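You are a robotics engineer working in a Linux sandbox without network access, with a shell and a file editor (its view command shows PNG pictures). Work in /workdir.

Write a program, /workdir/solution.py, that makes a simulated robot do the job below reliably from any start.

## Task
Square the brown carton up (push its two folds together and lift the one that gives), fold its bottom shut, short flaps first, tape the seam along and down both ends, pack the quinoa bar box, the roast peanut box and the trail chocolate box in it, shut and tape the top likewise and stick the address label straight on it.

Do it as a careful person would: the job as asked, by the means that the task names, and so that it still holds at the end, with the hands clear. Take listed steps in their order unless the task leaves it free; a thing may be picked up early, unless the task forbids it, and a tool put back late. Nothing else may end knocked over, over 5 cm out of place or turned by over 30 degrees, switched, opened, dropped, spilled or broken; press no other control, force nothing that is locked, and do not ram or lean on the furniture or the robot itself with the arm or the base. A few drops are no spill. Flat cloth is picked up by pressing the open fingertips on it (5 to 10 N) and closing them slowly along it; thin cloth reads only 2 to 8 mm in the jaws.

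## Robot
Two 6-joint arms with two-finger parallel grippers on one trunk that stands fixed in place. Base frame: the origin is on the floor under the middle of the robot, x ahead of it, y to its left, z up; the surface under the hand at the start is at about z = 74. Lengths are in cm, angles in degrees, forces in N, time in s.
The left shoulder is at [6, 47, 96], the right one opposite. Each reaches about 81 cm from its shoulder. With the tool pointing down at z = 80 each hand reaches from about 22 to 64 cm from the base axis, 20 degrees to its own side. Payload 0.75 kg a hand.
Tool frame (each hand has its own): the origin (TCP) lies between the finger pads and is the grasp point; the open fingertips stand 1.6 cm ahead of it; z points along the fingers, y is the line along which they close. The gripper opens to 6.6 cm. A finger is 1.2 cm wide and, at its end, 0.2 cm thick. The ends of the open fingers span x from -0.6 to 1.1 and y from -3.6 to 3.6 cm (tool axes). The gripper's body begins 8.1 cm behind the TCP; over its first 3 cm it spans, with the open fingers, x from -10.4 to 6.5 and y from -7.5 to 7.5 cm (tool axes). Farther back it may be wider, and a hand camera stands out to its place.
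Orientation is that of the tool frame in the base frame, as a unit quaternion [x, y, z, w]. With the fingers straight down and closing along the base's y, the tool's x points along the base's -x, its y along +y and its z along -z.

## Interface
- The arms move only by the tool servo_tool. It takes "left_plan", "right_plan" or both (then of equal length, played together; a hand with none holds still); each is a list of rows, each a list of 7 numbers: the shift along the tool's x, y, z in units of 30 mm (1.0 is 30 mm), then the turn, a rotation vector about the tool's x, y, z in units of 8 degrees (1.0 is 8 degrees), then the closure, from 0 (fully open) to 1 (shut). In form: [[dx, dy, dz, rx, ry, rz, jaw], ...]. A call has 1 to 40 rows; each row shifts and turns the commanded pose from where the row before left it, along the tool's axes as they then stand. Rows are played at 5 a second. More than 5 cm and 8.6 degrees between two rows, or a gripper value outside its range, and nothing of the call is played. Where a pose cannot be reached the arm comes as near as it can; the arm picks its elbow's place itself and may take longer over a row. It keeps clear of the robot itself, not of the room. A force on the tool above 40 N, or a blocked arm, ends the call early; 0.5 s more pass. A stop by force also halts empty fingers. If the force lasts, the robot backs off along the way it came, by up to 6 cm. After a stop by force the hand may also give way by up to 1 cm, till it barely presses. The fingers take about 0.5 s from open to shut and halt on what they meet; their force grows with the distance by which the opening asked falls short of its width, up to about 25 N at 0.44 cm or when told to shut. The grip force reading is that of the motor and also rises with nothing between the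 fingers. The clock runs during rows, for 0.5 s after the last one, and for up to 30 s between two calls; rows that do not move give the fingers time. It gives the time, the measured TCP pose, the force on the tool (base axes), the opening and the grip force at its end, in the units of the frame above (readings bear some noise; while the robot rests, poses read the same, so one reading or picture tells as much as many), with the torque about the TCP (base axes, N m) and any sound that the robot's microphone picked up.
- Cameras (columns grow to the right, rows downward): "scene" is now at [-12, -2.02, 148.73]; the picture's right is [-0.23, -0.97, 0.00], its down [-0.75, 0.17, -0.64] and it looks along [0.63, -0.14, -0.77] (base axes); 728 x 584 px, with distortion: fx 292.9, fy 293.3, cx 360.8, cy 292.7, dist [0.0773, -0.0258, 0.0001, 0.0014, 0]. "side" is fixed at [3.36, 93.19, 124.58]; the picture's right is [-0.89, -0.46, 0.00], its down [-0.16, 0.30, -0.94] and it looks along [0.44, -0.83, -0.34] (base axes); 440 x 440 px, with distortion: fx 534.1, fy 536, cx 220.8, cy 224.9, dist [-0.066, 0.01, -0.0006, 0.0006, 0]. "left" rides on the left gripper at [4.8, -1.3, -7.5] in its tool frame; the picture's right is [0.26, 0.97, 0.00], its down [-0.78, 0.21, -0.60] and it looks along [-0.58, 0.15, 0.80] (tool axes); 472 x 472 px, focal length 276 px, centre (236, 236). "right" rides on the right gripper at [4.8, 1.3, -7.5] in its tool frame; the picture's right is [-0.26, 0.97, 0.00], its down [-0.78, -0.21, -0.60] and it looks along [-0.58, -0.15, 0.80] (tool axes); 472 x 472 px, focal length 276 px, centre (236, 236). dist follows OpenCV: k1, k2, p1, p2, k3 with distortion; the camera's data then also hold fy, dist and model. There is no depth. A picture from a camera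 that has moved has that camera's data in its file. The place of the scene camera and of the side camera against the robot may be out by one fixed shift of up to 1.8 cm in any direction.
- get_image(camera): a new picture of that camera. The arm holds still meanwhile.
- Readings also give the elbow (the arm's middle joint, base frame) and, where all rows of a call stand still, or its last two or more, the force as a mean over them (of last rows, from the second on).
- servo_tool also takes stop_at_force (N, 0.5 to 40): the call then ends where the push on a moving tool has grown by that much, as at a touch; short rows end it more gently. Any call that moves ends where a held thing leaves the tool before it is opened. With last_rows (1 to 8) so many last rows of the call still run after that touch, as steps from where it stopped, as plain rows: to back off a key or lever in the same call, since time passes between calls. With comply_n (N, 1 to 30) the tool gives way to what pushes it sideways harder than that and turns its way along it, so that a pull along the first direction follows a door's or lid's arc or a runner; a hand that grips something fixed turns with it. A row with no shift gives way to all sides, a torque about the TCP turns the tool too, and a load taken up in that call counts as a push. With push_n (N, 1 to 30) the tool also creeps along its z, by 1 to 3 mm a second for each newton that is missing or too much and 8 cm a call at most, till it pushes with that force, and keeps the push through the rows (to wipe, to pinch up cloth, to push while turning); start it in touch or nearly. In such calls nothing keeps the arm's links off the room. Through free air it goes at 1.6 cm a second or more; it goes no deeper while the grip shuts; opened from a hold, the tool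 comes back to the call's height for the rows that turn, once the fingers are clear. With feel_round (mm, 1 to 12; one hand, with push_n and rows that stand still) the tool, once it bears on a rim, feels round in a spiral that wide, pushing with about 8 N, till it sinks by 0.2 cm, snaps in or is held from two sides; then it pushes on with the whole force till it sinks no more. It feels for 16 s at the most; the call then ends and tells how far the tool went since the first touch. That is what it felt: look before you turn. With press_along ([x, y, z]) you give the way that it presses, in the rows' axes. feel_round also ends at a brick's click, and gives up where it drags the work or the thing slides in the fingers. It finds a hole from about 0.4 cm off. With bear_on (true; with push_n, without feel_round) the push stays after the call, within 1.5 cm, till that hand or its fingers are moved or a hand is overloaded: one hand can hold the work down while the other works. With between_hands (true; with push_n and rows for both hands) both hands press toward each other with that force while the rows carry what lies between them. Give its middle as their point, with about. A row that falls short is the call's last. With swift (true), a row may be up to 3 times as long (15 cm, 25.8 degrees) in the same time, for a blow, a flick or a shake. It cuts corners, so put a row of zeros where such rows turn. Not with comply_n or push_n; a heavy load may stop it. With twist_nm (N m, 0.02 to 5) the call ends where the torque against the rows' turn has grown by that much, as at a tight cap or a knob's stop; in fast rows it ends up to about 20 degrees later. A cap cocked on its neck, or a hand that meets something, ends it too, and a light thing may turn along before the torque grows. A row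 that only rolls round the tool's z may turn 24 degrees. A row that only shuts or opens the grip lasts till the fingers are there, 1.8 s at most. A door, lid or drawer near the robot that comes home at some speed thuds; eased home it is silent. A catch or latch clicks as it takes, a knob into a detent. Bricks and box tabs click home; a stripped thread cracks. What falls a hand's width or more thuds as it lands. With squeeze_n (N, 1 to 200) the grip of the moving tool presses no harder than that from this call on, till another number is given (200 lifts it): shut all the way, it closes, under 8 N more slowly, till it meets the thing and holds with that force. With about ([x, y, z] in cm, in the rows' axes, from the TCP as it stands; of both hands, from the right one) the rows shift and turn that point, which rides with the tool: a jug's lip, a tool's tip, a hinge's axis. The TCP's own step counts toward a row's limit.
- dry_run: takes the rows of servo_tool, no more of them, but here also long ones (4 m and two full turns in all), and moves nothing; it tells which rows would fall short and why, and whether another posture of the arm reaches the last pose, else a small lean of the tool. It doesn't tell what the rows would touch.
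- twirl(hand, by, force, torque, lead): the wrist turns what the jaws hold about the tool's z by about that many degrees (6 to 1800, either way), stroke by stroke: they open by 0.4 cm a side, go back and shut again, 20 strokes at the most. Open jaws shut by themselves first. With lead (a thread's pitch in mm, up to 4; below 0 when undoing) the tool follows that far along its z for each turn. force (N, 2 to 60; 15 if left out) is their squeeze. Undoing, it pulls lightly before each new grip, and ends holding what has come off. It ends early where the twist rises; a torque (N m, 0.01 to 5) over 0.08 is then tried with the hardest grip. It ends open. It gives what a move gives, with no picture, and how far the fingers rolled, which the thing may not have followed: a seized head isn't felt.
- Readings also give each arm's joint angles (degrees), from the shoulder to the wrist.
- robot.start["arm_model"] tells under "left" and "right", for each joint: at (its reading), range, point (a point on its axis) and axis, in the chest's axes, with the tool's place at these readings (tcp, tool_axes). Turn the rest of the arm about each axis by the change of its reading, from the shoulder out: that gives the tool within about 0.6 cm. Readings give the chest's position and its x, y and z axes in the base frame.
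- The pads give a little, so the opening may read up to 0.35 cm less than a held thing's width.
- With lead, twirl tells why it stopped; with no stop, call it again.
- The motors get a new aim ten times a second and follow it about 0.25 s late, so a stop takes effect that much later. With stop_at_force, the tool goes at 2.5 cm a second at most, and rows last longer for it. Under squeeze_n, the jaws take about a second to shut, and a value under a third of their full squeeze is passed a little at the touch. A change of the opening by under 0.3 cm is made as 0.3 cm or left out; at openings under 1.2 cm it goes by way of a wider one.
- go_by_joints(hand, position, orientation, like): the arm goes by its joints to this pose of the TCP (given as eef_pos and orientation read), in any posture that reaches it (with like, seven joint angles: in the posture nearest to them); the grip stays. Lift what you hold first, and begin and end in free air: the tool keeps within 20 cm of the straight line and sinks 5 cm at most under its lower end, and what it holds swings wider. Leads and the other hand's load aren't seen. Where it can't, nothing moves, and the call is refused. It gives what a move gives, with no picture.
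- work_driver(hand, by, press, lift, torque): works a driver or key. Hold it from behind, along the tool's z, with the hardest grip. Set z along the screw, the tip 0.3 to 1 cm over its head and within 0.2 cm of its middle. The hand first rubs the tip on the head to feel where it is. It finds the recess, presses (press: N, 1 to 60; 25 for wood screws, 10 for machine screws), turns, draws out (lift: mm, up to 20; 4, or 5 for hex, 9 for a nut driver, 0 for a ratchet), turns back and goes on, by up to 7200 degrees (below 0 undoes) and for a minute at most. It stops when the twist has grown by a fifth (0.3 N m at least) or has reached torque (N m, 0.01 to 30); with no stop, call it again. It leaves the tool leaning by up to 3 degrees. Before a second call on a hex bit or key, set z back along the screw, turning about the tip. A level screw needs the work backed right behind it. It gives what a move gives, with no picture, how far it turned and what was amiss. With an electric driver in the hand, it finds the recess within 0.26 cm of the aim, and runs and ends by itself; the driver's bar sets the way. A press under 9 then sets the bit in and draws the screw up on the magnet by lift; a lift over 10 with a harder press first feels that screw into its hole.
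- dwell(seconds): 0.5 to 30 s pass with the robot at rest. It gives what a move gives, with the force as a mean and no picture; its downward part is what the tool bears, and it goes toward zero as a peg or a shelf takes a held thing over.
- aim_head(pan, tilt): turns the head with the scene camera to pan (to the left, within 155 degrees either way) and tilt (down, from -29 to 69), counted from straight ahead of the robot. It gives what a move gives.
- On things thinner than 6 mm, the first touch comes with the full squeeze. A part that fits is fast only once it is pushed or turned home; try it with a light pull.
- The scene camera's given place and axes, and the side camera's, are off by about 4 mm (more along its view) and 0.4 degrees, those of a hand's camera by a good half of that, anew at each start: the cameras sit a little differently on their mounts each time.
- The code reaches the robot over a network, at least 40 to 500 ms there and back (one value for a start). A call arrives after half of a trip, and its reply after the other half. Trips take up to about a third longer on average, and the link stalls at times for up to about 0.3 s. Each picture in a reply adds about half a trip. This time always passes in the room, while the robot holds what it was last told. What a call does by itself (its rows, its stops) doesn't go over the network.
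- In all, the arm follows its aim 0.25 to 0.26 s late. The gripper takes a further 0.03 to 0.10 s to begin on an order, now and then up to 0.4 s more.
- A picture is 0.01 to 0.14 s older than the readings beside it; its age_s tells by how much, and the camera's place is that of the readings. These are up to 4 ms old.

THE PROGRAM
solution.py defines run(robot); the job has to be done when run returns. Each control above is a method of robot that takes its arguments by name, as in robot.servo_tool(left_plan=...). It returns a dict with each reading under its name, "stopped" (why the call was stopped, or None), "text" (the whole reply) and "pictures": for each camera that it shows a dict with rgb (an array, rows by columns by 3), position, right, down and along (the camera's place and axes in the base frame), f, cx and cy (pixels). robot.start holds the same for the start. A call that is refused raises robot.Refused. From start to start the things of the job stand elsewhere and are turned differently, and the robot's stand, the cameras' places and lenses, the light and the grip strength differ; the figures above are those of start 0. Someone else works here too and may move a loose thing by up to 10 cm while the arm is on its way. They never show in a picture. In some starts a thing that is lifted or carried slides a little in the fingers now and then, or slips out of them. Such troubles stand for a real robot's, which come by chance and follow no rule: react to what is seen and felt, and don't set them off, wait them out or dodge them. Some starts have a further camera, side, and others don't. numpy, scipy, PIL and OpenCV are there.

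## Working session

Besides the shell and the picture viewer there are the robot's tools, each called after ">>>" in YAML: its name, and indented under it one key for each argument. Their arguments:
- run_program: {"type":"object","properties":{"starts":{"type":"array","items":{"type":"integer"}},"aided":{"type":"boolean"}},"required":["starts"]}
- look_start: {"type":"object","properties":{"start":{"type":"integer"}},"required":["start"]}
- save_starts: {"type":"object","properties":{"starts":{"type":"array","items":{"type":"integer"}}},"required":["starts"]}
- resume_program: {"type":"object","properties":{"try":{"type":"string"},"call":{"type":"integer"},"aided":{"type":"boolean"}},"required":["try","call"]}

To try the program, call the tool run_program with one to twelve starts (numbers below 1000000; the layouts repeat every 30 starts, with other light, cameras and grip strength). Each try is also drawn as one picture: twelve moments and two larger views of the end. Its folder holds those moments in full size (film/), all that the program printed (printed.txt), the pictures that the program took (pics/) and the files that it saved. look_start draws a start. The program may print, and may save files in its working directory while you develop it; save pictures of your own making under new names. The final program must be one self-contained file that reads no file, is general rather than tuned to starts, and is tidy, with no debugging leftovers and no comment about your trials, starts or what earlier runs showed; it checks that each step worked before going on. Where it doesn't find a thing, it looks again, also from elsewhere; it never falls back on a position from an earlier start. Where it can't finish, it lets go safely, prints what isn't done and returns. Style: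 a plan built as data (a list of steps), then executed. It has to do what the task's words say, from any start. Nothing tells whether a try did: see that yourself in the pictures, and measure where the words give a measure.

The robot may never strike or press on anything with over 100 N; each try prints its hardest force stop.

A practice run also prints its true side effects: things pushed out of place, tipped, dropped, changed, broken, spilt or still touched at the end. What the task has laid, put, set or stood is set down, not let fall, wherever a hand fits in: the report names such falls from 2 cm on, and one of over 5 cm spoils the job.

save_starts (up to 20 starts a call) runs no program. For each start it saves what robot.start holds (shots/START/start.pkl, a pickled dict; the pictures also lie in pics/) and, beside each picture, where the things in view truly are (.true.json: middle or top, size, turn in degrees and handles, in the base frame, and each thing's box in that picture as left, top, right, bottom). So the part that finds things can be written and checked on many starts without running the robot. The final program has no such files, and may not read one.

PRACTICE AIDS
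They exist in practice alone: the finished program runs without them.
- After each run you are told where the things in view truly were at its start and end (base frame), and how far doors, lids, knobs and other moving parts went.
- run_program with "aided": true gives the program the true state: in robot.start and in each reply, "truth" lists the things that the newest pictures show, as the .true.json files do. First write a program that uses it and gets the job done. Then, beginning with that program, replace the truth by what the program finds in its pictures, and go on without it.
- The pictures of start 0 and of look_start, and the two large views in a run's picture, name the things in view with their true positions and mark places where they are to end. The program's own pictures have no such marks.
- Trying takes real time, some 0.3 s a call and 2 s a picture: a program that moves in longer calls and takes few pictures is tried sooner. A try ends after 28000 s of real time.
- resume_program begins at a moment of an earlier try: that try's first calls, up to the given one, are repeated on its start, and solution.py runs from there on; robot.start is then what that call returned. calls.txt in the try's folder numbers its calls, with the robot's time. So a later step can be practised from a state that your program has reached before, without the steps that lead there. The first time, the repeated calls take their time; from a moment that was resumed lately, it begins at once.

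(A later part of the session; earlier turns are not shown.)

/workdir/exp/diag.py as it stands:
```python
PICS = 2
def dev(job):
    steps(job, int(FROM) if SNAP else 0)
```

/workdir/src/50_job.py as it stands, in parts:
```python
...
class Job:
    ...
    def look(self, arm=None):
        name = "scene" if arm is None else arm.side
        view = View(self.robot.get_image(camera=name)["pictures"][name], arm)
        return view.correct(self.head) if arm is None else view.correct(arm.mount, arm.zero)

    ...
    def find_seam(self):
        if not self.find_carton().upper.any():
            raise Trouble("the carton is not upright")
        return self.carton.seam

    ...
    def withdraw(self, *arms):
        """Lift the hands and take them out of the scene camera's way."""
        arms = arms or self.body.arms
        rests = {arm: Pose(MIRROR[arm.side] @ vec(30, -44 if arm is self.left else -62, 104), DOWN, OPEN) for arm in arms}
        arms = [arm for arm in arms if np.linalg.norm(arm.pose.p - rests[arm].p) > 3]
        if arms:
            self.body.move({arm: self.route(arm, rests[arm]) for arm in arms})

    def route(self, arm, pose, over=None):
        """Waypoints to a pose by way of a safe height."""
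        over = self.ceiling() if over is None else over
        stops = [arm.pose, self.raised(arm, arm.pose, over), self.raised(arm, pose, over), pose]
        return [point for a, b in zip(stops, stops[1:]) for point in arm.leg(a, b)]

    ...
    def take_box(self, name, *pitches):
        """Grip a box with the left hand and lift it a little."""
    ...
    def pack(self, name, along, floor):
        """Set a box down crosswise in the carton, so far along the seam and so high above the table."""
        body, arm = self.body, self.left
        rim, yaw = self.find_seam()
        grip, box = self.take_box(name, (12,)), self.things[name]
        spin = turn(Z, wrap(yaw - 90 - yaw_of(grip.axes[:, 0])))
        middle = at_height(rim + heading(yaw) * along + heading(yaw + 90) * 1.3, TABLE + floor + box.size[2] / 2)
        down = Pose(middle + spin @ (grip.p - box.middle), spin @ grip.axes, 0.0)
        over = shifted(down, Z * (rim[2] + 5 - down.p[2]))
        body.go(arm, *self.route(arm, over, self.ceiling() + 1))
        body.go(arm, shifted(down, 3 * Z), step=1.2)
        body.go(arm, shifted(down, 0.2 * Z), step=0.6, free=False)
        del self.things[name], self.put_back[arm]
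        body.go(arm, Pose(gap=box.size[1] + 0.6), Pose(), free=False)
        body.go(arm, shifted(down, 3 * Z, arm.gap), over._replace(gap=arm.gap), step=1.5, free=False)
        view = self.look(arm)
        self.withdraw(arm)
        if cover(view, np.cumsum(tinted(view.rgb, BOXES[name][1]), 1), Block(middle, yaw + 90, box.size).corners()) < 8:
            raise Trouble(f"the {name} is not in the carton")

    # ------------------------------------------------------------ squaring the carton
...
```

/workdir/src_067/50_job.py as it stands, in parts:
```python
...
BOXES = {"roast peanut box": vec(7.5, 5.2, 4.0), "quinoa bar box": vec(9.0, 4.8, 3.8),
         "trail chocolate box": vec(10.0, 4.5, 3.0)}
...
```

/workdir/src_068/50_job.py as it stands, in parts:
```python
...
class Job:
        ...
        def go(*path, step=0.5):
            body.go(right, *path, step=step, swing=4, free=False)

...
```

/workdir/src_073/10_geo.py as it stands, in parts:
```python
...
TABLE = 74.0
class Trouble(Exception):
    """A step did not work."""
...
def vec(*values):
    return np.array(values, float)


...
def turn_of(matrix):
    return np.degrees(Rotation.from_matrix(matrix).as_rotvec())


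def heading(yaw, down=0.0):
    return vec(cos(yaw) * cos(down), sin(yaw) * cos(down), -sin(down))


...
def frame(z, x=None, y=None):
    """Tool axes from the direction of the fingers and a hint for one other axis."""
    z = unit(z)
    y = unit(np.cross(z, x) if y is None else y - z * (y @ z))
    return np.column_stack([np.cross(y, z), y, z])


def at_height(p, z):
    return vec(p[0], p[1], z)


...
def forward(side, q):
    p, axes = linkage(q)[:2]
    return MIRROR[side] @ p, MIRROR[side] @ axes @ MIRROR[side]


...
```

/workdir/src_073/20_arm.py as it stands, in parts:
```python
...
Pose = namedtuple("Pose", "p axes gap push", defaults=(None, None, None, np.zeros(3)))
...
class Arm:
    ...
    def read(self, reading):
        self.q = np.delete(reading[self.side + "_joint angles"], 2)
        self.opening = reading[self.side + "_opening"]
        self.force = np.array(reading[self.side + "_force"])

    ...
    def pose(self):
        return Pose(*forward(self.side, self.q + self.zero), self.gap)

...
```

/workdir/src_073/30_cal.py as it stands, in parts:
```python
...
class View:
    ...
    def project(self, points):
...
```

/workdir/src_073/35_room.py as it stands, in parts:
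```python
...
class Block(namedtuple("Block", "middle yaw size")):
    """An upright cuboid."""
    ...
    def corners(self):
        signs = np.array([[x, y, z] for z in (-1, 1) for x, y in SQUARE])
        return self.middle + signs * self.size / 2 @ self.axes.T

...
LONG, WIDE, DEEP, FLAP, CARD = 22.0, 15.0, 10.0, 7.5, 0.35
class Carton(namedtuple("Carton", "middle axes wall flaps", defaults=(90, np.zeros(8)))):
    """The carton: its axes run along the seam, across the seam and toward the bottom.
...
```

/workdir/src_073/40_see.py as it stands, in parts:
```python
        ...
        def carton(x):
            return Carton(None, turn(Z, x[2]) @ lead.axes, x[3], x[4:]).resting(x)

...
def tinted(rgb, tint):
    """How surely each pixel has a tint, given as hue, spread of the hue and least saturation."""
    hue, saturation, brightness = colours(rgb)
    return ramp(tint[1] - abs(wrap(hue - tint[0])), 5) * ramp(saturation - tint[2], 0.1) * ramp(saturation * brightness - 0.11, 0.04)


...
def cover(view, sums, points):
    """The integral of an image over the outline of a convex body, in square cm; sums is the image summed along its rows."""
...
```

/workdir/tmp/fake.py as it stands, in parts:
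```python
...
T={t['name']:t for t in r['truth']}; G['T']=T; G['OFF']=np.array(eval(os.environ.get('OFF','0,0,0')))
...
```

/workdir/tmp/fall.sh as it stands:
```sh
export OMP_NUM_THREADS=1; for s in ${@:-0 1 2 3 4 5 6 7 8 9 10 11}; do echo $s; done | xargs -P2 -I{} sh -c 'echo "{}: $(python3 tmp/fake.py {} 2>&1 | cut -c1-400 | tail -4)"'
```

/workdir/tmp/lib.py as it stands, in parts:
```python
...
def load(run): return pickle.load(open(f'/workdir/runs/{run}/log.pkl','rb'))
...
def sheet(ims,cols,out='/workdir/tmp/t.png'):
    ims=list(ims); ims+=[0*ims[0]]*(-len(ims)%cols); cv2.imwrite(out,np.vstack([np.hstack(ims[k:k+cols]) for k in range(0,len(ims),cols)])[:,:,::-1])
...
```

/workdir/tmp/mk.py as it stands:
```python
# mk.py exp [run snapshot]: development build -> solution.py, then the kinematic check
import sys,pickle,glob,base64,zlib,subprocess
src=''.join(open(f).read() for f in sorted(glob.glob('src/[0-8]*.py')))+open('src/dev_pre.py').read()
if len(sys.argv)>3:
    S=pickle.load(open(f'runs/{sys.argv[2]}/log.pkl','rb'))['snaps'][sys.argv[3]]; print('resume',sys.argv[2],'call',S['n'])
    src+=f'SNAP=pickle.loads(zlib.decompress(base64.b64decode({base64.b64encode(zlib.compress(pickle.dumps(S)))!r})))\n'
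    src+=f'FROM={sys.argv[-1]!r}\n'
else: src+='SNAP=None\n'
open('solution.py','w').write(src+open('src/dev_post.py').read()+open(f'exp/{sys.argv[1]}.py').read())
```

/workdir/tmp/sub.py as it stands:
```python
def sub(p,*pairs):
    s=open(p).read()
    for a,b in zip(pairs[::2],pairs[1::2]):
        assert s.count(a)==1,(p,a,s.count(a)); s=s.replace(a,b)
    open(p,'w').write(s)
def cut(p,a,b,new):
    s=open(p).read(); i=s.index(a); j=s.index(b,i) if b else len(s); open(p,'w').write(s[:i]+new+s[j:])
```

```bash
cd /workdir && cat > tmp/e.py <<'E'
exec(open('tmp/sub.py').read())
J='src/50_job.py'
sub(J,'''        view = self.look(arm)
        self.withdraw(arm)
        if cover(view, np.cumsum(tinted(view.rgb, BOXES[name][1]), 1), Block(middle, yaw + 90, box.size).corners()) < 8:
            raise Trouble(f"the {name} is not in the carton")
''','''        if not self.is_packed(name):
            raise Trouble(f"the {name} is not in the carton")

    def is_packed(self, name):
        """Look into the carton from above with the left hand."""
        arm, (rim, yaw) = self.left, self.carton.seam
        over = Pose(rim + 5 * Z + 1.3 * heading(yaw + 90), frame(heading(yaw + 90, 78), y=heading(yaw + 180)), arm.gap)
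        if np.linalg.norm(arm.pose.p - over.p) > 5:
            self.body.go(arm, *self.route(arm, over))
        view = self.look(arm)
        self.withdraw(arm)
        contents = Block(at_height(rim, TABLE + 4), yaw, vec(LONG, WIDE, 8))
        packed = cover(view, np.cumsum(tinted(view.rgb, BOXES[name][1]), 1), contents.corners()) > 8
        if packed:
            self.things.pop(name, None)
        return packed
''','''        rim, yaw = self.find_seam()
        grip, box = self.take_box(name, (12,)), self.things[name]
''','''        rim, yaw = self.find_seam()
        if self.attempt and self.is_packed(name):
            return
        grip, box = self.take_box(name, (12,)), self.things[name]
''')
E
python3 tmp/e.py; python3 - <<'E'
exec(open('tmp/lib.py').read())
ims=[]
for run in ('071_start0','073_start3'):
    D=load(run)
    for v in D['views']:
        if 'pack' in v['step'] and v['side']=='left' and v['origin'][1]<12:
            w=view(run,v); c=Carton(*v['world']['carton'][1:]); rim,yaw=c.seam; B=Block(at_height(rim,TABLE+4),yaw,vec(LONG,WIDE,8))
            p,A=forward('left',v['q']['left']); print(v['name'],v['step'],[round(cover(w,np.cumsum(tinted(w.rgb,t),1),B.corners()),1) for _,t in BOXES.values()],turn_of(A.T@frame(heading(yaw + 90, 78), y=heading(yaw + 180))))
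            im=w.rgb.copy(); cv2.polylines(im,[cv2.convexHull(w.project(B.corners()).astype(np.int32))],True,(0,255,255)); ims.append(im)
sheet(ims,3)
E
sh tmp/fall.sh 0 1 2 3
```

```text
369l.png 13 pack [np.float64(0.0), np.float64(44.5), np.float64(0.0)] [-0.   0.4 -0.3]
383l.png 14 pack [np.float64(37.1), np.float64(33.9), np.float64(0.0)] [-0.1  0.2  0.2]
397l.png 15 pack [np.float64(16.1), np.float64(19.8), np.float64(51.5)] [ 0.1  0.2 -0.3]
398l.png 13 pack [np.float64(0.0), np.float64(45.2), np.float64(0.0)] [-0.3 -0.2 -0.4]
412l.png 14 pack [np.float64(34.6), np.float64(33.5), np.float64(0.0)] [-0.4 -0.3 -0.1]
426l.png 15 pack [np.float64(17.9), np.float64(18.5), np.float64(52.2)] [-0.  -0.2  0.1]
0: end at call 524 25 stick_label {('13 turn_over', 'right', 'platform'): 0.3}
1: end at call 547 25 stick_label 
3: end at call 525 25 stick_label 
2: end at call 525 25 stick_label 
```

View /workdir/tmp/t.png

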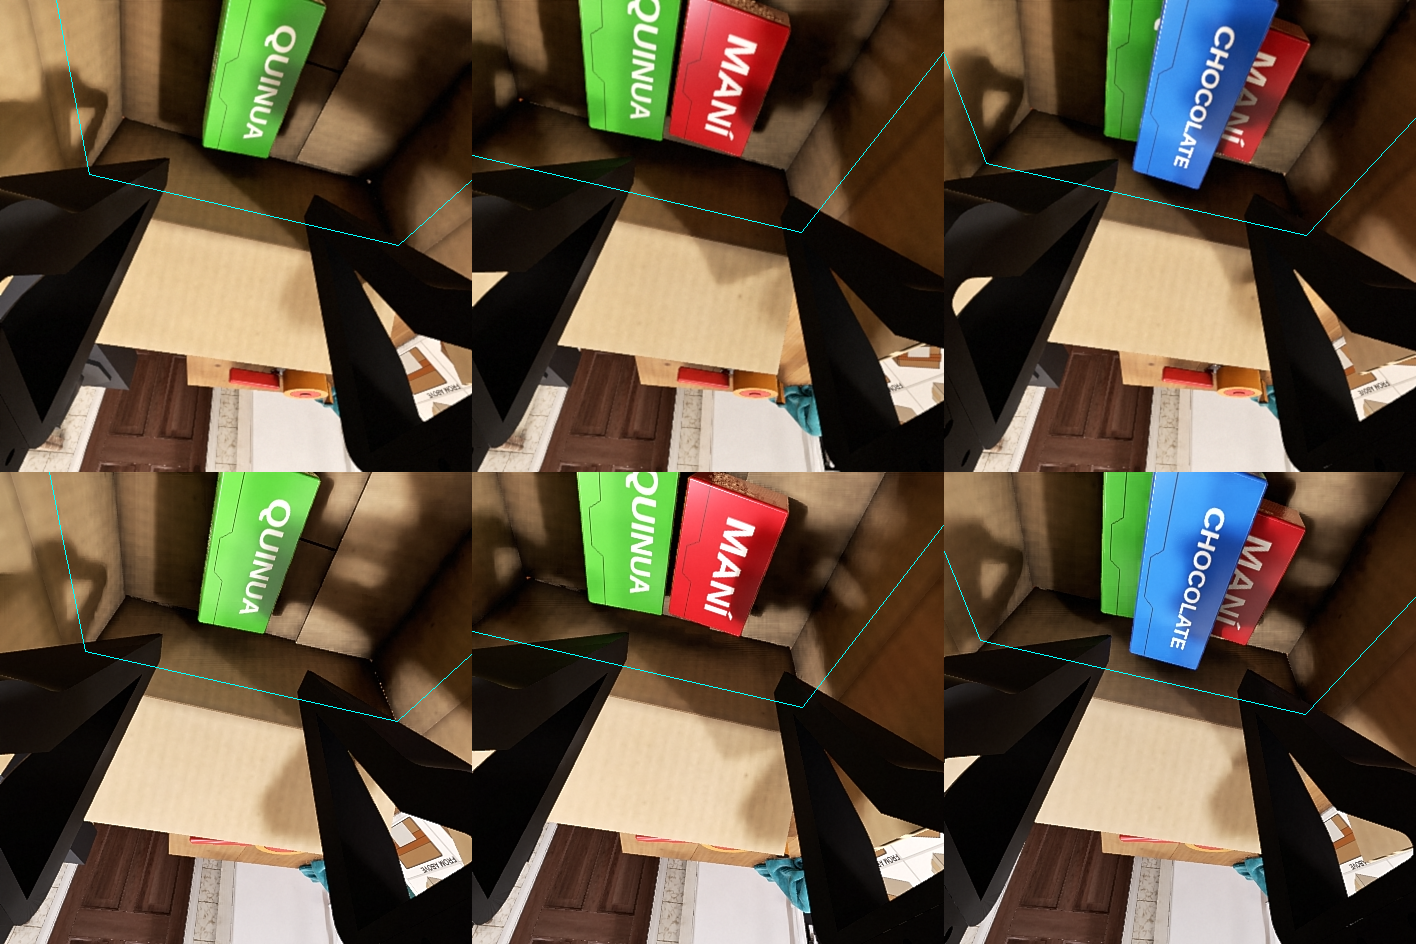

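```bash
cd /workdir && sed -i 's/PICS = 2/PICS = 1/' exp/diag.py && python3 tmp/mk.py diag
```

```text
(no output)
```

>>> run_program:
  starts: [1]
  aided: true

```text
start 1: the program ran to its end; ended at 2155 s after 843 calls; force stops 1, the hardest at 41 N; side effects: none; picture: runs/076_start1/film.png
truly, at the start (base frame, cm): brown carton middle [50.9, -31.5, 74.2], turned -96.0 degrees; quinoa bar box middle [40.4, -8.8, 75.9], turned -3.0 degrees; brown carton inside top [46.5, -31.1, 81.8], turned -96.0 degrees; roast peanut box middle [41.1, 1.8, 76.0], turned 18.0 degrees; trail chocolate box middle [50.7, -6.0, 75.5], turned -93.0 degrees; address label middle [60.7, -4.8, 81.5], turned -82.0 degrees; brown carton back bottom flap middle [40.5, -45.5, 75.1], turned to 0.0 degrees (shut 90.0, open 0.0); brown carton back wall middle [49.3, -46.4, 75.1], turned to 178.0 degrees (shut 90.0, open 0.0); brown carton front bottom flap middle [42.1, -30.6, 74.2], turned to 0.0 degrees (shut 90.0, open 0.0); brown carton left bottom flap middle [42.8, -27.1, 74.8], turned to 0.0 degrees (shut 90.0, open 0.0); brown carton right bottom flap middle [40.5, -49.0, 74.4], turned to -0.0 degrees (shut 90.0, open 0.0); brown carton left wall middle [51.3, -28.1, 74.8], turned to 2.0 degrees (shut 90.0, open 0.0); brown carton back top flap middle [58.1, -47.4, 75.1], turned to 0.0 degrees (shut 90.0, open 0.0); brown carton front top flap middle [59.7, -32.5, 74.2], turned to 0.0 degrees (shut 90.0, open 0.0); brown carton left top flap middle [59.7, -29.0, 74.8], turned to 0.0 degrees (shut 90.0, open 0.0); red tape gun middle [58.7, -69.9, 76.9], turned 14.0 degrees
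truly, at the end (base frame, cm): brown carton middle [36.2, -18.6, 79.2], turned 140.0 degrees; quinoa bar box middle [38.5, -11.5, 76.5], turned -128.0 degrees; roast peanut box middle [42.7, -15.2, 76.6], turned -129.0 degrees; trail chocolate box middle [41.2, -14.3, 80.0], turned -128.0 degrees; address label middle [42.2, -10.1, 84.5], turned -130.0 degrees; red tape gun middle [58.8, -69.6, 76.9], turned 15.0 degrees
truly, parts that move: brown carton back bottom flap turns from 90 (shut) to 0 (open) degrees: 0 at the start, -21.6 to 90.4 on the way, 90 at the end; brown carton back wall turns from 90 (shut) to 0 (open) degrees: 178 at the start, 45 to 178 on the way, 91.7 at the end; brown carton front bottom flap turns from 90 (shut) to 0 (open) degrees: 0 at the start, -22 to 90.3 on the way, 90 at the end; brown carton left bottom flap turns from 90 (shut) to 0 (open) degrees: 0 at the start, 0 to 145.2 on the way, 89.7 at the end; brown carton right bottom flap turns from 90 (shut) to 0 (open) degrees: -0 at the start, -0 to 145.8 on the way, 89.7 at the end; brown carton left wall turns from 90 (shut) to 0 (open) degrees: 2 at the start, 2 to 135 on the way, 88.3 at the end; brown carton back top flap turns from 90 (shut) to 0 (open) degrees: 0 at the start, -17.1 to 90.3 on the way, 90.3 at the end; brown carton front top flap turns from 90 (shut) to 0 (open) degrees: 0 at the start, -71.2 to 90.3 on the way, 90.2 at the end
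#141 7 fold_short TROUBLE the move was stopped: stopped in row 1 (right hand): the force on the tool passed its limit at 41 N (the readings are from after the stop); the comman
#370 12 check_tape TROUBLE the tape has gaps
#642 18 bend TROUBLE a flap has sprung back
end at call 843 25 stick_label
```

```bash
cd /workdir; grep -v "roller\|gauge" runs/076_start1/notes.txt | cut -c1-210 | awk 'NR>6' | grep -v "^#[0-9]* carton.*\[90. 90. 90. 90.\]"
```

```text
#65 -- 4 move the trail chocolate box out of the way
#84 -- 5 square the carton up
#85 carton [ 50.  -39.   74.5] yaw -96 wall 1 q 0.51 [] T [50.9, -31.5, 74.2] -96.0 0
#94 carton [ 38.3 -38.7  74.6] yaw -96 wall 2 q 0.26 [] T [40.9, -15.9, 74.2] -95.0 0
#94 carton [ 39.7 -23.2  74.6] yaw -95 wall 2 q 0.52 [] T [40.9, -15.9, 74.2] -95.0 0
#95 carton [ 39.7 -23.2  74.6] yaw -95 wall 2 q 0.51 [] T [40.9, -15.9, 74.2] -95.0 0
#100   hold L lag[ 0.3  0.2 -0. ] F[-0.  4.  8.] R lag[-0.2 -0.2 -0.3] F[-0. -4. -1.] T [40.7, -16.0, 74.2] -95.0 0 lw=58
#105 carton [ 39.6 -22.4  77.4] yaw -96 wall 24 q 0.51 [] T [40.8, -16.0, 74.2] -95.0 0
#109   hold L lag[-0.2  0.3 -0.2] F[-2.  7.  3.] R lag[0.1 0.5 0. ] F[-2. -6. 18.] T [40.5, -16.0, 74.2] -95.0 0 lw=84 rw=84
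#113   hold L lag[ 0.2 -0.1  0.6] F[ 3. -1. -2.] R lag[ 0.2 -0.  -0. ] F[-4. -3.  6.] T [40.6, -16.1, 74.2] -95.0 0 rw=135 lw=135
#117 carton [ 39.8 -15.3  81.8] yaw -94 wall 89 q 0.52 [] T [40.4, -16.3, 74.2] -95.0 0 rw=92
#117 -- 6 stand it bottom up
#118 carton [ 39.8 -15.3  81.8] yaw -94 wall 89 q 0.51 [] T [40.4, -16.3, 74.2] -95.0 0 rw=92
#126 carton [41.5 -9.  86.5] yaw -90 wall 92 q 0.48 [8. 0. 2. 8.] T [34.3, -9.6, 86.6] -90.0 90
#126 -- 7 fold the bottom's right short flap
#127 carton [41.5 -9.  86.5] yaw -91 wall 92 q 0.48 [8. 0. 2. 8.] T [34.3, -9.6, 86.6] -90.0 90
#128 carton [41.5 -9.  86.5] yaw -90 wall 92 q 0.49 [8. 0. 2. 8.] T [34.3, -9.6, 86.6] -90.0 90
#141 TROUBLE the move was stopped: stopped in row 1 (right hand): the force on the tool passed its limit at 41 N (the readings are from after the stop); the commanded pose is now the measured one [('fold_uprigh
#148 carton [43.6 -6.7 86.5] yaw -82 wall 83 q 0.58 [ 6. -2. 33.  2.] T [36.4, -7.4, 86.6] -81.0 90
#156 carton [39.1  0.3 86.5] yaw -5 wall 80 q 0.51 [ 3. 41. 26. -2.] T [37.8, -7.7, 86.6] -6.0 90
#157 carton [39.1  0.3 86.5] yaw -5 wall 80 q 0.51 [ 3. 41. 26. -2.] T [37.8, -7.7, 86.6] -6.0 90
#162   hold L lag[0.5 0.4 0. ] F[ 2. -7. -1.] R lag[ 0.1 -0.4 -0.1] F[ 4.  6. -0.] T [37.5, -7.5, 86.7] -6.0 90 fb=-22 bb=-22 rb=23 lw=83 rw=83
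#168 carton [39.2  0.2 86.5] yaw -5 wall 80 q 0.46 [ -6. -10.  26.  -2.] T [38.0, -7.7, 86.6] -5.0 90 bb=-10
#169 carton [39.2  0.1 86.5] yaw -6 wall 80 q 0.46 [ -6. -10.  26.  -2.] T [38.0, -7.7, 86.6] -5.0 90 bb=-10
#177 carton [40.8 -9.4 86.5] yaw -90 wall 82 q 0.54 [ -4. -10.  26.   2.] T [33.3, -8.8, 86.6] -89.0 90
#178 carton [40.7 -9.4 86.5] yaw -90 wall 82 q 0.54 [ -4. -10.  26.   3.] T [33.3, -8.8, 86.6] -89.0 90
#192   hold L lag[-0.1 -0.   0.1] F[-2.  1.  0.] R lag[-0.   0.2 -0. ] F[-2.  0.  4.] T [33.6, -9.7, 86.8] -90.0 90 rb=108 lw=88 bb=-10 fb=-10
#196 carton [41.  -9.4 86.5] yaw -90 wall 87 q 0.56 [ -9. -10.  68.   2.] T [33.7, -9.4, 86.6] -90.0 90
#196 -- 8 fold the bottom's left short flap
#197 carton [41.  -9.4 86.5] yaw -90 wall 87 q 0.58 [ -8. -10.  68.   2.] T [33.7, -9.4, 86.6] -90.0 90
#198 carton [41.  -9.4 86.5] yaw -90 wall 87 q 0.57 [ -9. -10.  68.   2.] T [33.7, -9.4, 86.6] -90.0 90
#212   hold L lag[-0.   0.1 -0.1] F[-4.  2.  6.] R lag[0.  0.1 0.1] F[ 1.  0. -3.] T [30.6, -8.3, 86.7] -94.0 90 lb=107 lw=87 rb=65 bb=-10 fb=-10
#216 carton [34.8 -6.7 86.5] yaw -109 wall 88 q 0.52 [-13. -11.  66.  70.] T [28.2, -4.2, 86.3] -108.0 87 lw=88
#216 -- 9 press the bottom's short flaps down
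#217 carton [34.7 -6.7 86.5] yaw -110 wall 89 q 0.54 [-12. -11.  64.  70.] T [28.2, -4.2, 86.3] -108.0 87 lw=88
#225 carton [41.3 -8.5 86.5] yaw -88 wall 87 q 0.65 [ -7. -12.  66.  69.] T [34.1, -8.6, 86.6] -89.0 90
#226 carton [41.4 -8.5 86.5] yaw -88 wall 87 q 0.67 [ -8. -11.  67.  70.] T [34.1, -8.6, 86.6] -89.0 90
#237   hold L lag[-0.   0.1 -0.1] F[-3. -1.  2.] R lag[-0.1  0.1 -0.2] F[-2.  2.  4.] T [34.1, -8.8, 86.6] -88.0 90 lb=144 rb=144 lw=88 fb=-9 bb=-10
#241 carton [41.4 -8.4 86.5] yaw -88 wall 89 q 0.64 [ -8. -12.  92.  95.] T [34.1, -8.8, 86.6] -88.0 90
#241 -- 10 turn the carton for taping the bottom
#242 carton [41.4 -8.4 86.5] yaw -88 wall 89 q 0.64 [ -8. -12.  93.  94.] T [34.1, -8.8, 86.6] -88.0 90
#250 carton [ 40.9 -12.   86.5] yaw -44 wall 87 q 0.66 [ -8. -10.  94.  24.] T [35.7, -17.7, 86.6] -44.0 90
#250 -- 11 fold the bottom's long flaps
#251 carton [ 40.9 -12.   86.5] yaw -44 wall 87 q 0.66 [ -7. -10.  94.  24.] T [35.7, -17.7, 86.6] -44.0 90
#274   hold L lag[ 0.   0.2 -0.4] F[-3.  2. 13.] R lag[0.1 0.  0.1] F[-1.  1.  3.] T [35.5, -17.7, 86.6] -43.0 90 bb=90 fb=90 lb=90 rb=90 ft=10 lw=88
#278 carton [ 40.9 -11.6  86.5] yaw -42 wall 88 q 0.57 [ 52.  54.  92. -18.] T [35.9, -17.5, 86.6] -43.0 90
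#278 -- 12 tape the bottom
#279 carton [ 41.  -11.6  86.5] yaw -42 wall 88 q 0.59 [ 52.  55.  92. -32.] T [35.9, -17.5, 86.6] -43.0 90
#280 carton [ 41.  -11.6  86.5] yaw -42 wall 88 q 0.59 [ 52.  54.  92. -32.] T [35.9, -17.5, 86.6] -43.0 90
#367 taped [1 1 1 0 0 1 1 1 1 1 1 1 1]
#369 taped [1 1]
#370 TROUBLE the tape has gaps [('dev', 'steps(job, int(FROM) if SNAP else 0)'), ('steps', 't = carry_out(job, actions)'), ('carry_out', 'action(job, *arguments)')] L lag[ 0.2 -0.  -0.4] F[3. 0. 0.] R lag[ 0.  
#546 taped [1 1 1 1 1 1 1 1 1 1 1 1 1]
#548 taped [1 1]
#549 -- 13 turn the carton over
#556 carton [34.6 -5.7 85.3] yaw 90 wall 90 q 0.17 [] T [30.1, -13.8, 85.2] 5.0 88
#557 carton [34.6 -5.6 85.3] yaw 90 wall 90 q 0.17 [] T [30.1, -13.8, 85.2] 5.0 88
#559 carton [32.7 -6.1 85.4] yaw 78 wall 90 q 0.36 [] T [30.2, -13.8, 85.2] 5.0 88 lw=88 lb=90 bb=90 fb=90 rb=90
#568 carton [38.5  0.6 79.3] yaw 166 wall 90 q 0.41 [ 8. -0. -2.  4.] T [37.4, -7.0, 79.2] 165.0 90
#568 -- 14 spread the top flaps
#569 carton [38.6  0.5 79.3] yaw 166 wall 90 q 0.41 [ 8. -1. -4.  5.] T [37.4, -7.0, 79.2] 165.0 90
#574   hold L lag[ 0.2  0.2 -0.1] F[ 3. -5.  1.] R lag[ 0.1 -0.3 -0. ] F[-0.  0.  3.] T [37.2, -7.1, 79.2] 166.0 90 ft=-71 bt=-17 rw=88 fb=90 rb=90 bb=90 lw=88
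#580 carton [38.6  0.6 79.3] yaw 166 wall 88 q 0.49 [-38.  -6.  -4.   6.] T [37.3, -7.3, 79.2] 166.0 90 bt=-6
#580 -- 15 pack the quinoa bar box
#581 carton [38.6  0.6 79.3] yaw 166 wall 88 q 0.50 [-38.  -6.  -4.   6.] T [37.3, -7.3, 79.2] 166.0 90 bt=-6
#594 -- 16 pack the roast peanut box
#595 carton [38.6  0.6 79.3] yaw 166 wall 88 q 0.49 [-38.  -6.  -4.   6.] T [37.3, -7.3, 79.2] 166.0 90 bt=-6
#616 -- 17 pack the trail chocolate box
#617 carton [38.6  0.6 79.3] yaw 166 wall 88 q 0.49 [-38.  -6.  -4.   6.] T [37.3, -7.3, 79.2] 166.0 90 bt=-6
#630 -- 18 raise the top flaps
#631 carton [38.6  0.6 79.3] yaw 166 wall 88 q 0.46 [-39.  -5.  -4.   6.] T [37.3, -7.3, 79.2] 166.0 90 bt=-6
#636   hold L lag[0.1 0.1 0.1] F[-0.  1.  8.] R lag[-0.1  0.  -0. ] F[-2. -4. -2.] T [37.3, -7.2, 79.3] 166.0 90 ft=8 bt=-10 rw=88 fb=90 lw=88 rb=90 bb=90
#642 carton [38.5  0.6 79.3] yaw 166 wall 90 q 0.42 [-68.  -7.  -2.   6.] T [37.3, -7.2, 79.2] 166.0 90 bt=-6
#642 TROUBLE a flap has sprung back [('steps', 't = carry_out(job, actions)'), ('carry_out', 'action(job, *arguments)'), ('bend', 'self.check_flaps(False, (left[2], right[2]), 20)')] L lag[ 0.2 -0.1  0.1] F[ 2.
#649 carton [38.5  0.7 79.3] yaw 166 wall 90 q 0.42 [-69.  -6.  -4.   6.] T [37.3, -7.2, 79.2] 166.0 90 bt=-6
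#654   hold L lag[0.  0.1 0.1] F[-2.  3.  1.] R lag[ 0.1  0.  -0.1] F[-5. -7.  1.] T [37.3, -7.1, 79.2] 165.0 90 ft=22 bt=-9 rw=88 fb=90 lw=88 rb=90 bb=90
#660 carton [39.1  2.8 79.3] yaw 166 wall 90 q 0.40 [10. -6. -2.  4.] T [38.0, -5.1, 79.2] 166.0 90 bt=-6
#660 -- 19 fold the top's right short flap
#661 carton [39.1  2.8 79.3] yaw 166 wall 90 q 0.41 [10. -6. -2.  4.] T [38.0, -5.1, 79.2] 166.0 90 bt=-6
#669 carton [40.9 -8.9 79.3] yaw 92 wall 88 q 0.46 [ 1. -4.  2.  2.] T [33.7, -9.9, 79.2] 92.0 90
#670 carton [40.9 -8.9 79.3] yaw 92 wall 88 q 0.45 [ 0. -4.  2.  2.] T [33.7, -9.9, 79.2] 92.0 90
#684   hold L lag[-0.1 -0.2  0.3] F[-1.  1.  0.] R lag[-0.  0.  0.] F[-1.  1.  5.] T [33.4, -9.2, 79.3] 90.0 90 lt=108 lw=88 rw=88 lb=90 bt=-6 ft=-4 rb=90 fb=90
#688 carton [40.8 -8.6 79.3] yaw 91 wall 90 q 0.42 [ -6.  -3. -37.  68.] T [33.4, -9.2, 79.2] 90.0 90
#688 -- 20 fold the top's left short flap
#689 carton [40.8 -8.6 79.3] yaw 91 wall 90 q 0.42 [ -6.  -3. -37.  68.] T [33.4, -9.2, 79.2] 90.0 90
#690 carton [40.8 -8.6 79.3] yaw 91 wall 90 q 0.42 [ -6.  -3. -37.  69.] T [33.4, -9.2, 79.2] 90.0 90
#704   hold L lag[-0.1 -0.2  0. ] F[-3.  1.  5.] R lag[0.1 0.  0.1] F[ 1.  0. -0.] T [33.5, -9.1, 79.2] 89.0 90 rt=107 lw=88 lt=64 rw=88 rb=90 lb=90 ft=-4 bt=-6 bb=90
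#708 carton [40.9 -8.7 79.3] yaw 91 wall 90 q 0.48 [-5. -4. 66. 70.] T [33.5, -9.1, 79.2] 89.0 90
#708 -- 21 press the top's short flaps down
#709 carton [40.9 -8.7 79.3] yaw 91 wall 90 q 0.48 [-5. -4. 66. 70.] T [33.5, -9.1, 79.2] 89.0 90
#710 carton [40.9 -8.7 79.3] yaw 91 wall 90 q 0.48 [-5. -4. 66. 70.] T [33.5, -9.1, 79.2] 89.0 90
#721   hold L lag[-0.1 -0.  -0.1] F[-3. -0.  4.] R lag[0.1 0.  0.1] F[-3.  3.  4.] T [33.5, -9.1, 79.2] 89.0 90 lt=144 rt=144 lw=88 rw=88 lb=90 rb=90 ft=-4 bt=-6 fb=90
#725 carton [40.7 -8.7 79.3] yaw 92 wall 91 q 0.48 [-4. -5. 94. 88.] T [33.5, -9.1, 79.2] 89.0 90
#725 -- 22 turn the carton for taping the top
#726 carton [40.8 -8.7 79.3] yaw 92 wall 91 q 0.48 [-4. -5. 94. 88.] T [33.5, -9.1, 79.2] 89.0 90
#734 carton [ 40.4 -12.1  79.3] yaw 136 wall 90 q 0.60 [-2. -7. 90. 89.] T [35.8, -18.1, 79.2] 135.0 90
#734 -- 23 fold the top's long flaps
#735 carton [ 40.4 -12.2  79.3] yaw 136 wall 90 q 0.59 [-2. -7. 90. 89.] T [35.8, -18.1, 79.2] 135.0 90
#758   hold L lag[-0.2  0.  -0.1] F[ 3. -3. 14.] R lag[0.2 0.1 0.1] F[-1. -1.  2.] T [35.9, -18.8, 79.2] 140.0 90 bt=90 ft=88 rt=90 lt=90 fb=90 bb=90 rb=90 rw=88 lb=90 lw=88
#762 carton [ 40.3 -12.2  79.3] yaw 140 wall 90 q 0.62 [53. 54. 88. 92.] T [36.1, -18.5, 79.2] 140.0 90
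#762 -- 24 tape the top
#763 carton [ 40.3 -12.1  79.3] yaw 140 wall 90 q 0.62 [48. 54. 88. 92.] T [36.1, -18.5, 79.2] 140.0 90
#764 carton [ 40.3 -12.1  79.3] yaw 140 wall 90 q 0.63 [49. 54. 88. 92.] T [36.1, -18.5, 79.2] 140.0 90
#820 taped [1 1 1 1 1 1 1 1 1 1 1 1 1]
#822 taped [1 1]
#823 -- 25 stick the address label on
```

View /workdir/runs/076_start1/film.png

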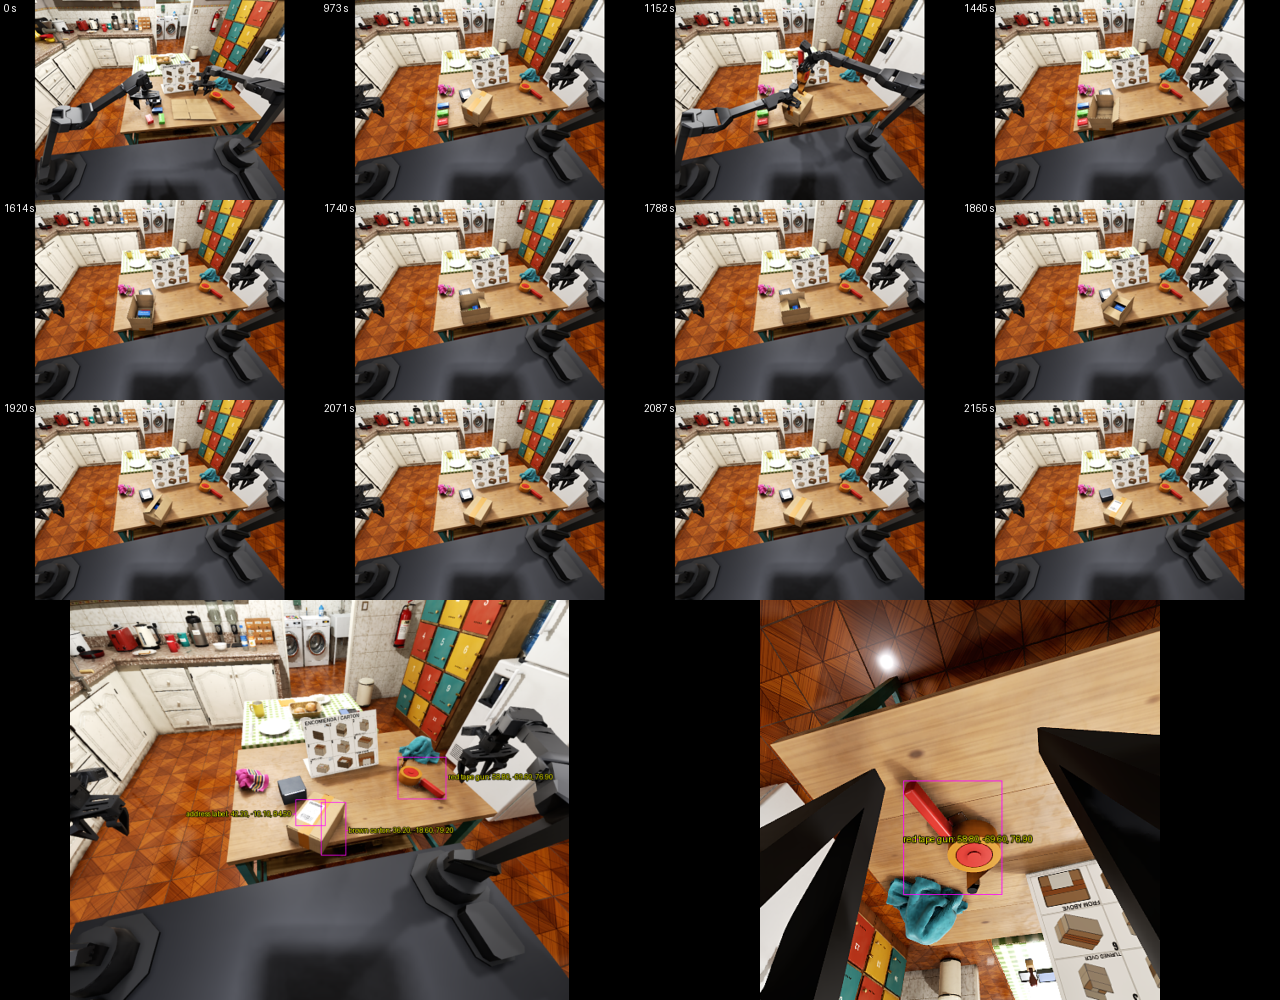

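```bash
cd /workdir && wc -l src/*.py && cat src/80_plan.py
```

```text
  130 src/10_geo.py
  151 src/20_arm.py
  100 src/30_cal.py
  132 src/35_room.py
   54 src/37_poses.py
  253 src/40_see.py
  763 src/50_job.py
  106 src/60_tape.py
   62 src/80_plan.py
   70 src/dev_post.py
   21 src/dev_pre.py
 1842 total


# ---------------------------------------------------------------- the plan

def closing(end):
    """The steps that shut and tape the carton's upper end."""
    to_fold, to_tape = (Job.swing, "folding", 91, 2.5), (Job.swing, "taping", 136)
    return [
        (f"fold the {end}'s right short flap", [(Job.free_short,), to_fold, (Job.fold_short, "right", 3.0)]),
        (f"fold the {end}'s left short flap", [(Job.free_short,), to_fold, (Job.fold_short, "left", -0.8)]),
        (f"press the {end}'s short flaps down", [to_fold, (Job.set_short,)]),
        (f"turn the carton for taping the {end}", [(*to_tape, 2.0)]),
        (f"fold the {end}'s long flaps", [(Job.fold_long,)]),
        (f"tape the {end}", [(*to_tape, 3.5), (Job.tape,), (Job.check_tape,)]),
    ]


def plan():
    """The steps: what each achieves, and its actions.  An action checks its result, and a step that fails is begun again."""
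    quinoa, peanut, chocolate = "quinoa bar box", "roast peanut box", "trail chocolate box"
    return [
        ("line up the cameras with the arms", [(Job.calibrate,)]),
        ("find the things", [(Job.take_stock,)]),
        *[(f"move the {name} out of the way", [(Job.set_aside, name, place)]) for place, name in enumerate((peanut, quinoa, chocolate))],
        ("square the carton up", [(Job.draw_flat,), (Job.open_flat,), (Job.square_up,)]),
        ("stand it bottom up", [(Job.stand_up,)]),
        *closing("bottom"),
        ("turn the carton over", [(Job.turn_over,)]),
        ("spread the top flaps", [(Job.bend, (0, -20, -10), (0, -72, -41))]),
        *[(f"pack the {name}", [(Job.pack, name, along, floor)])
          for name, along, floor in ((quinoa, 2.75, 0.7), (peanut, -2.85, 0.7), (chocolate, 0, 4.5))],
        ("raise the top flaps", [(Job.bend, (-10, -10, -10), (-41, 10, -10))]),
        *closing("top"),
        ("stick the address label on", [(Job.stick_label,)]),
    ]


def carry_out(job, actions):
    """Try a step up to four times; gives None once it has worked, else the last trouble."""
    troubles, last = (Trouble, job.robot.Refused), None
    for job.attempt in range(4):
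        try:
            for action, *arguments in actions:
                action(job, *arguments)
            return None
        except troubles as trouble:
            last = trouble
        for _ in range(3):
            with suppress(*troubles):
                job.retreat()
                break
    return last


def run(robot):
    job, steps = Job(robot), plan()
    for number, (_, actions) in enumerate(steps):
        trouble = carry_out(job, actions)
        if trouble is not None:
            print(f"Stopped because {trouble}.  Not done: {'; '.join(what for what, _ in steps[number:])}.")
            return
    print("The carton is packed, taped and labelled.")
```

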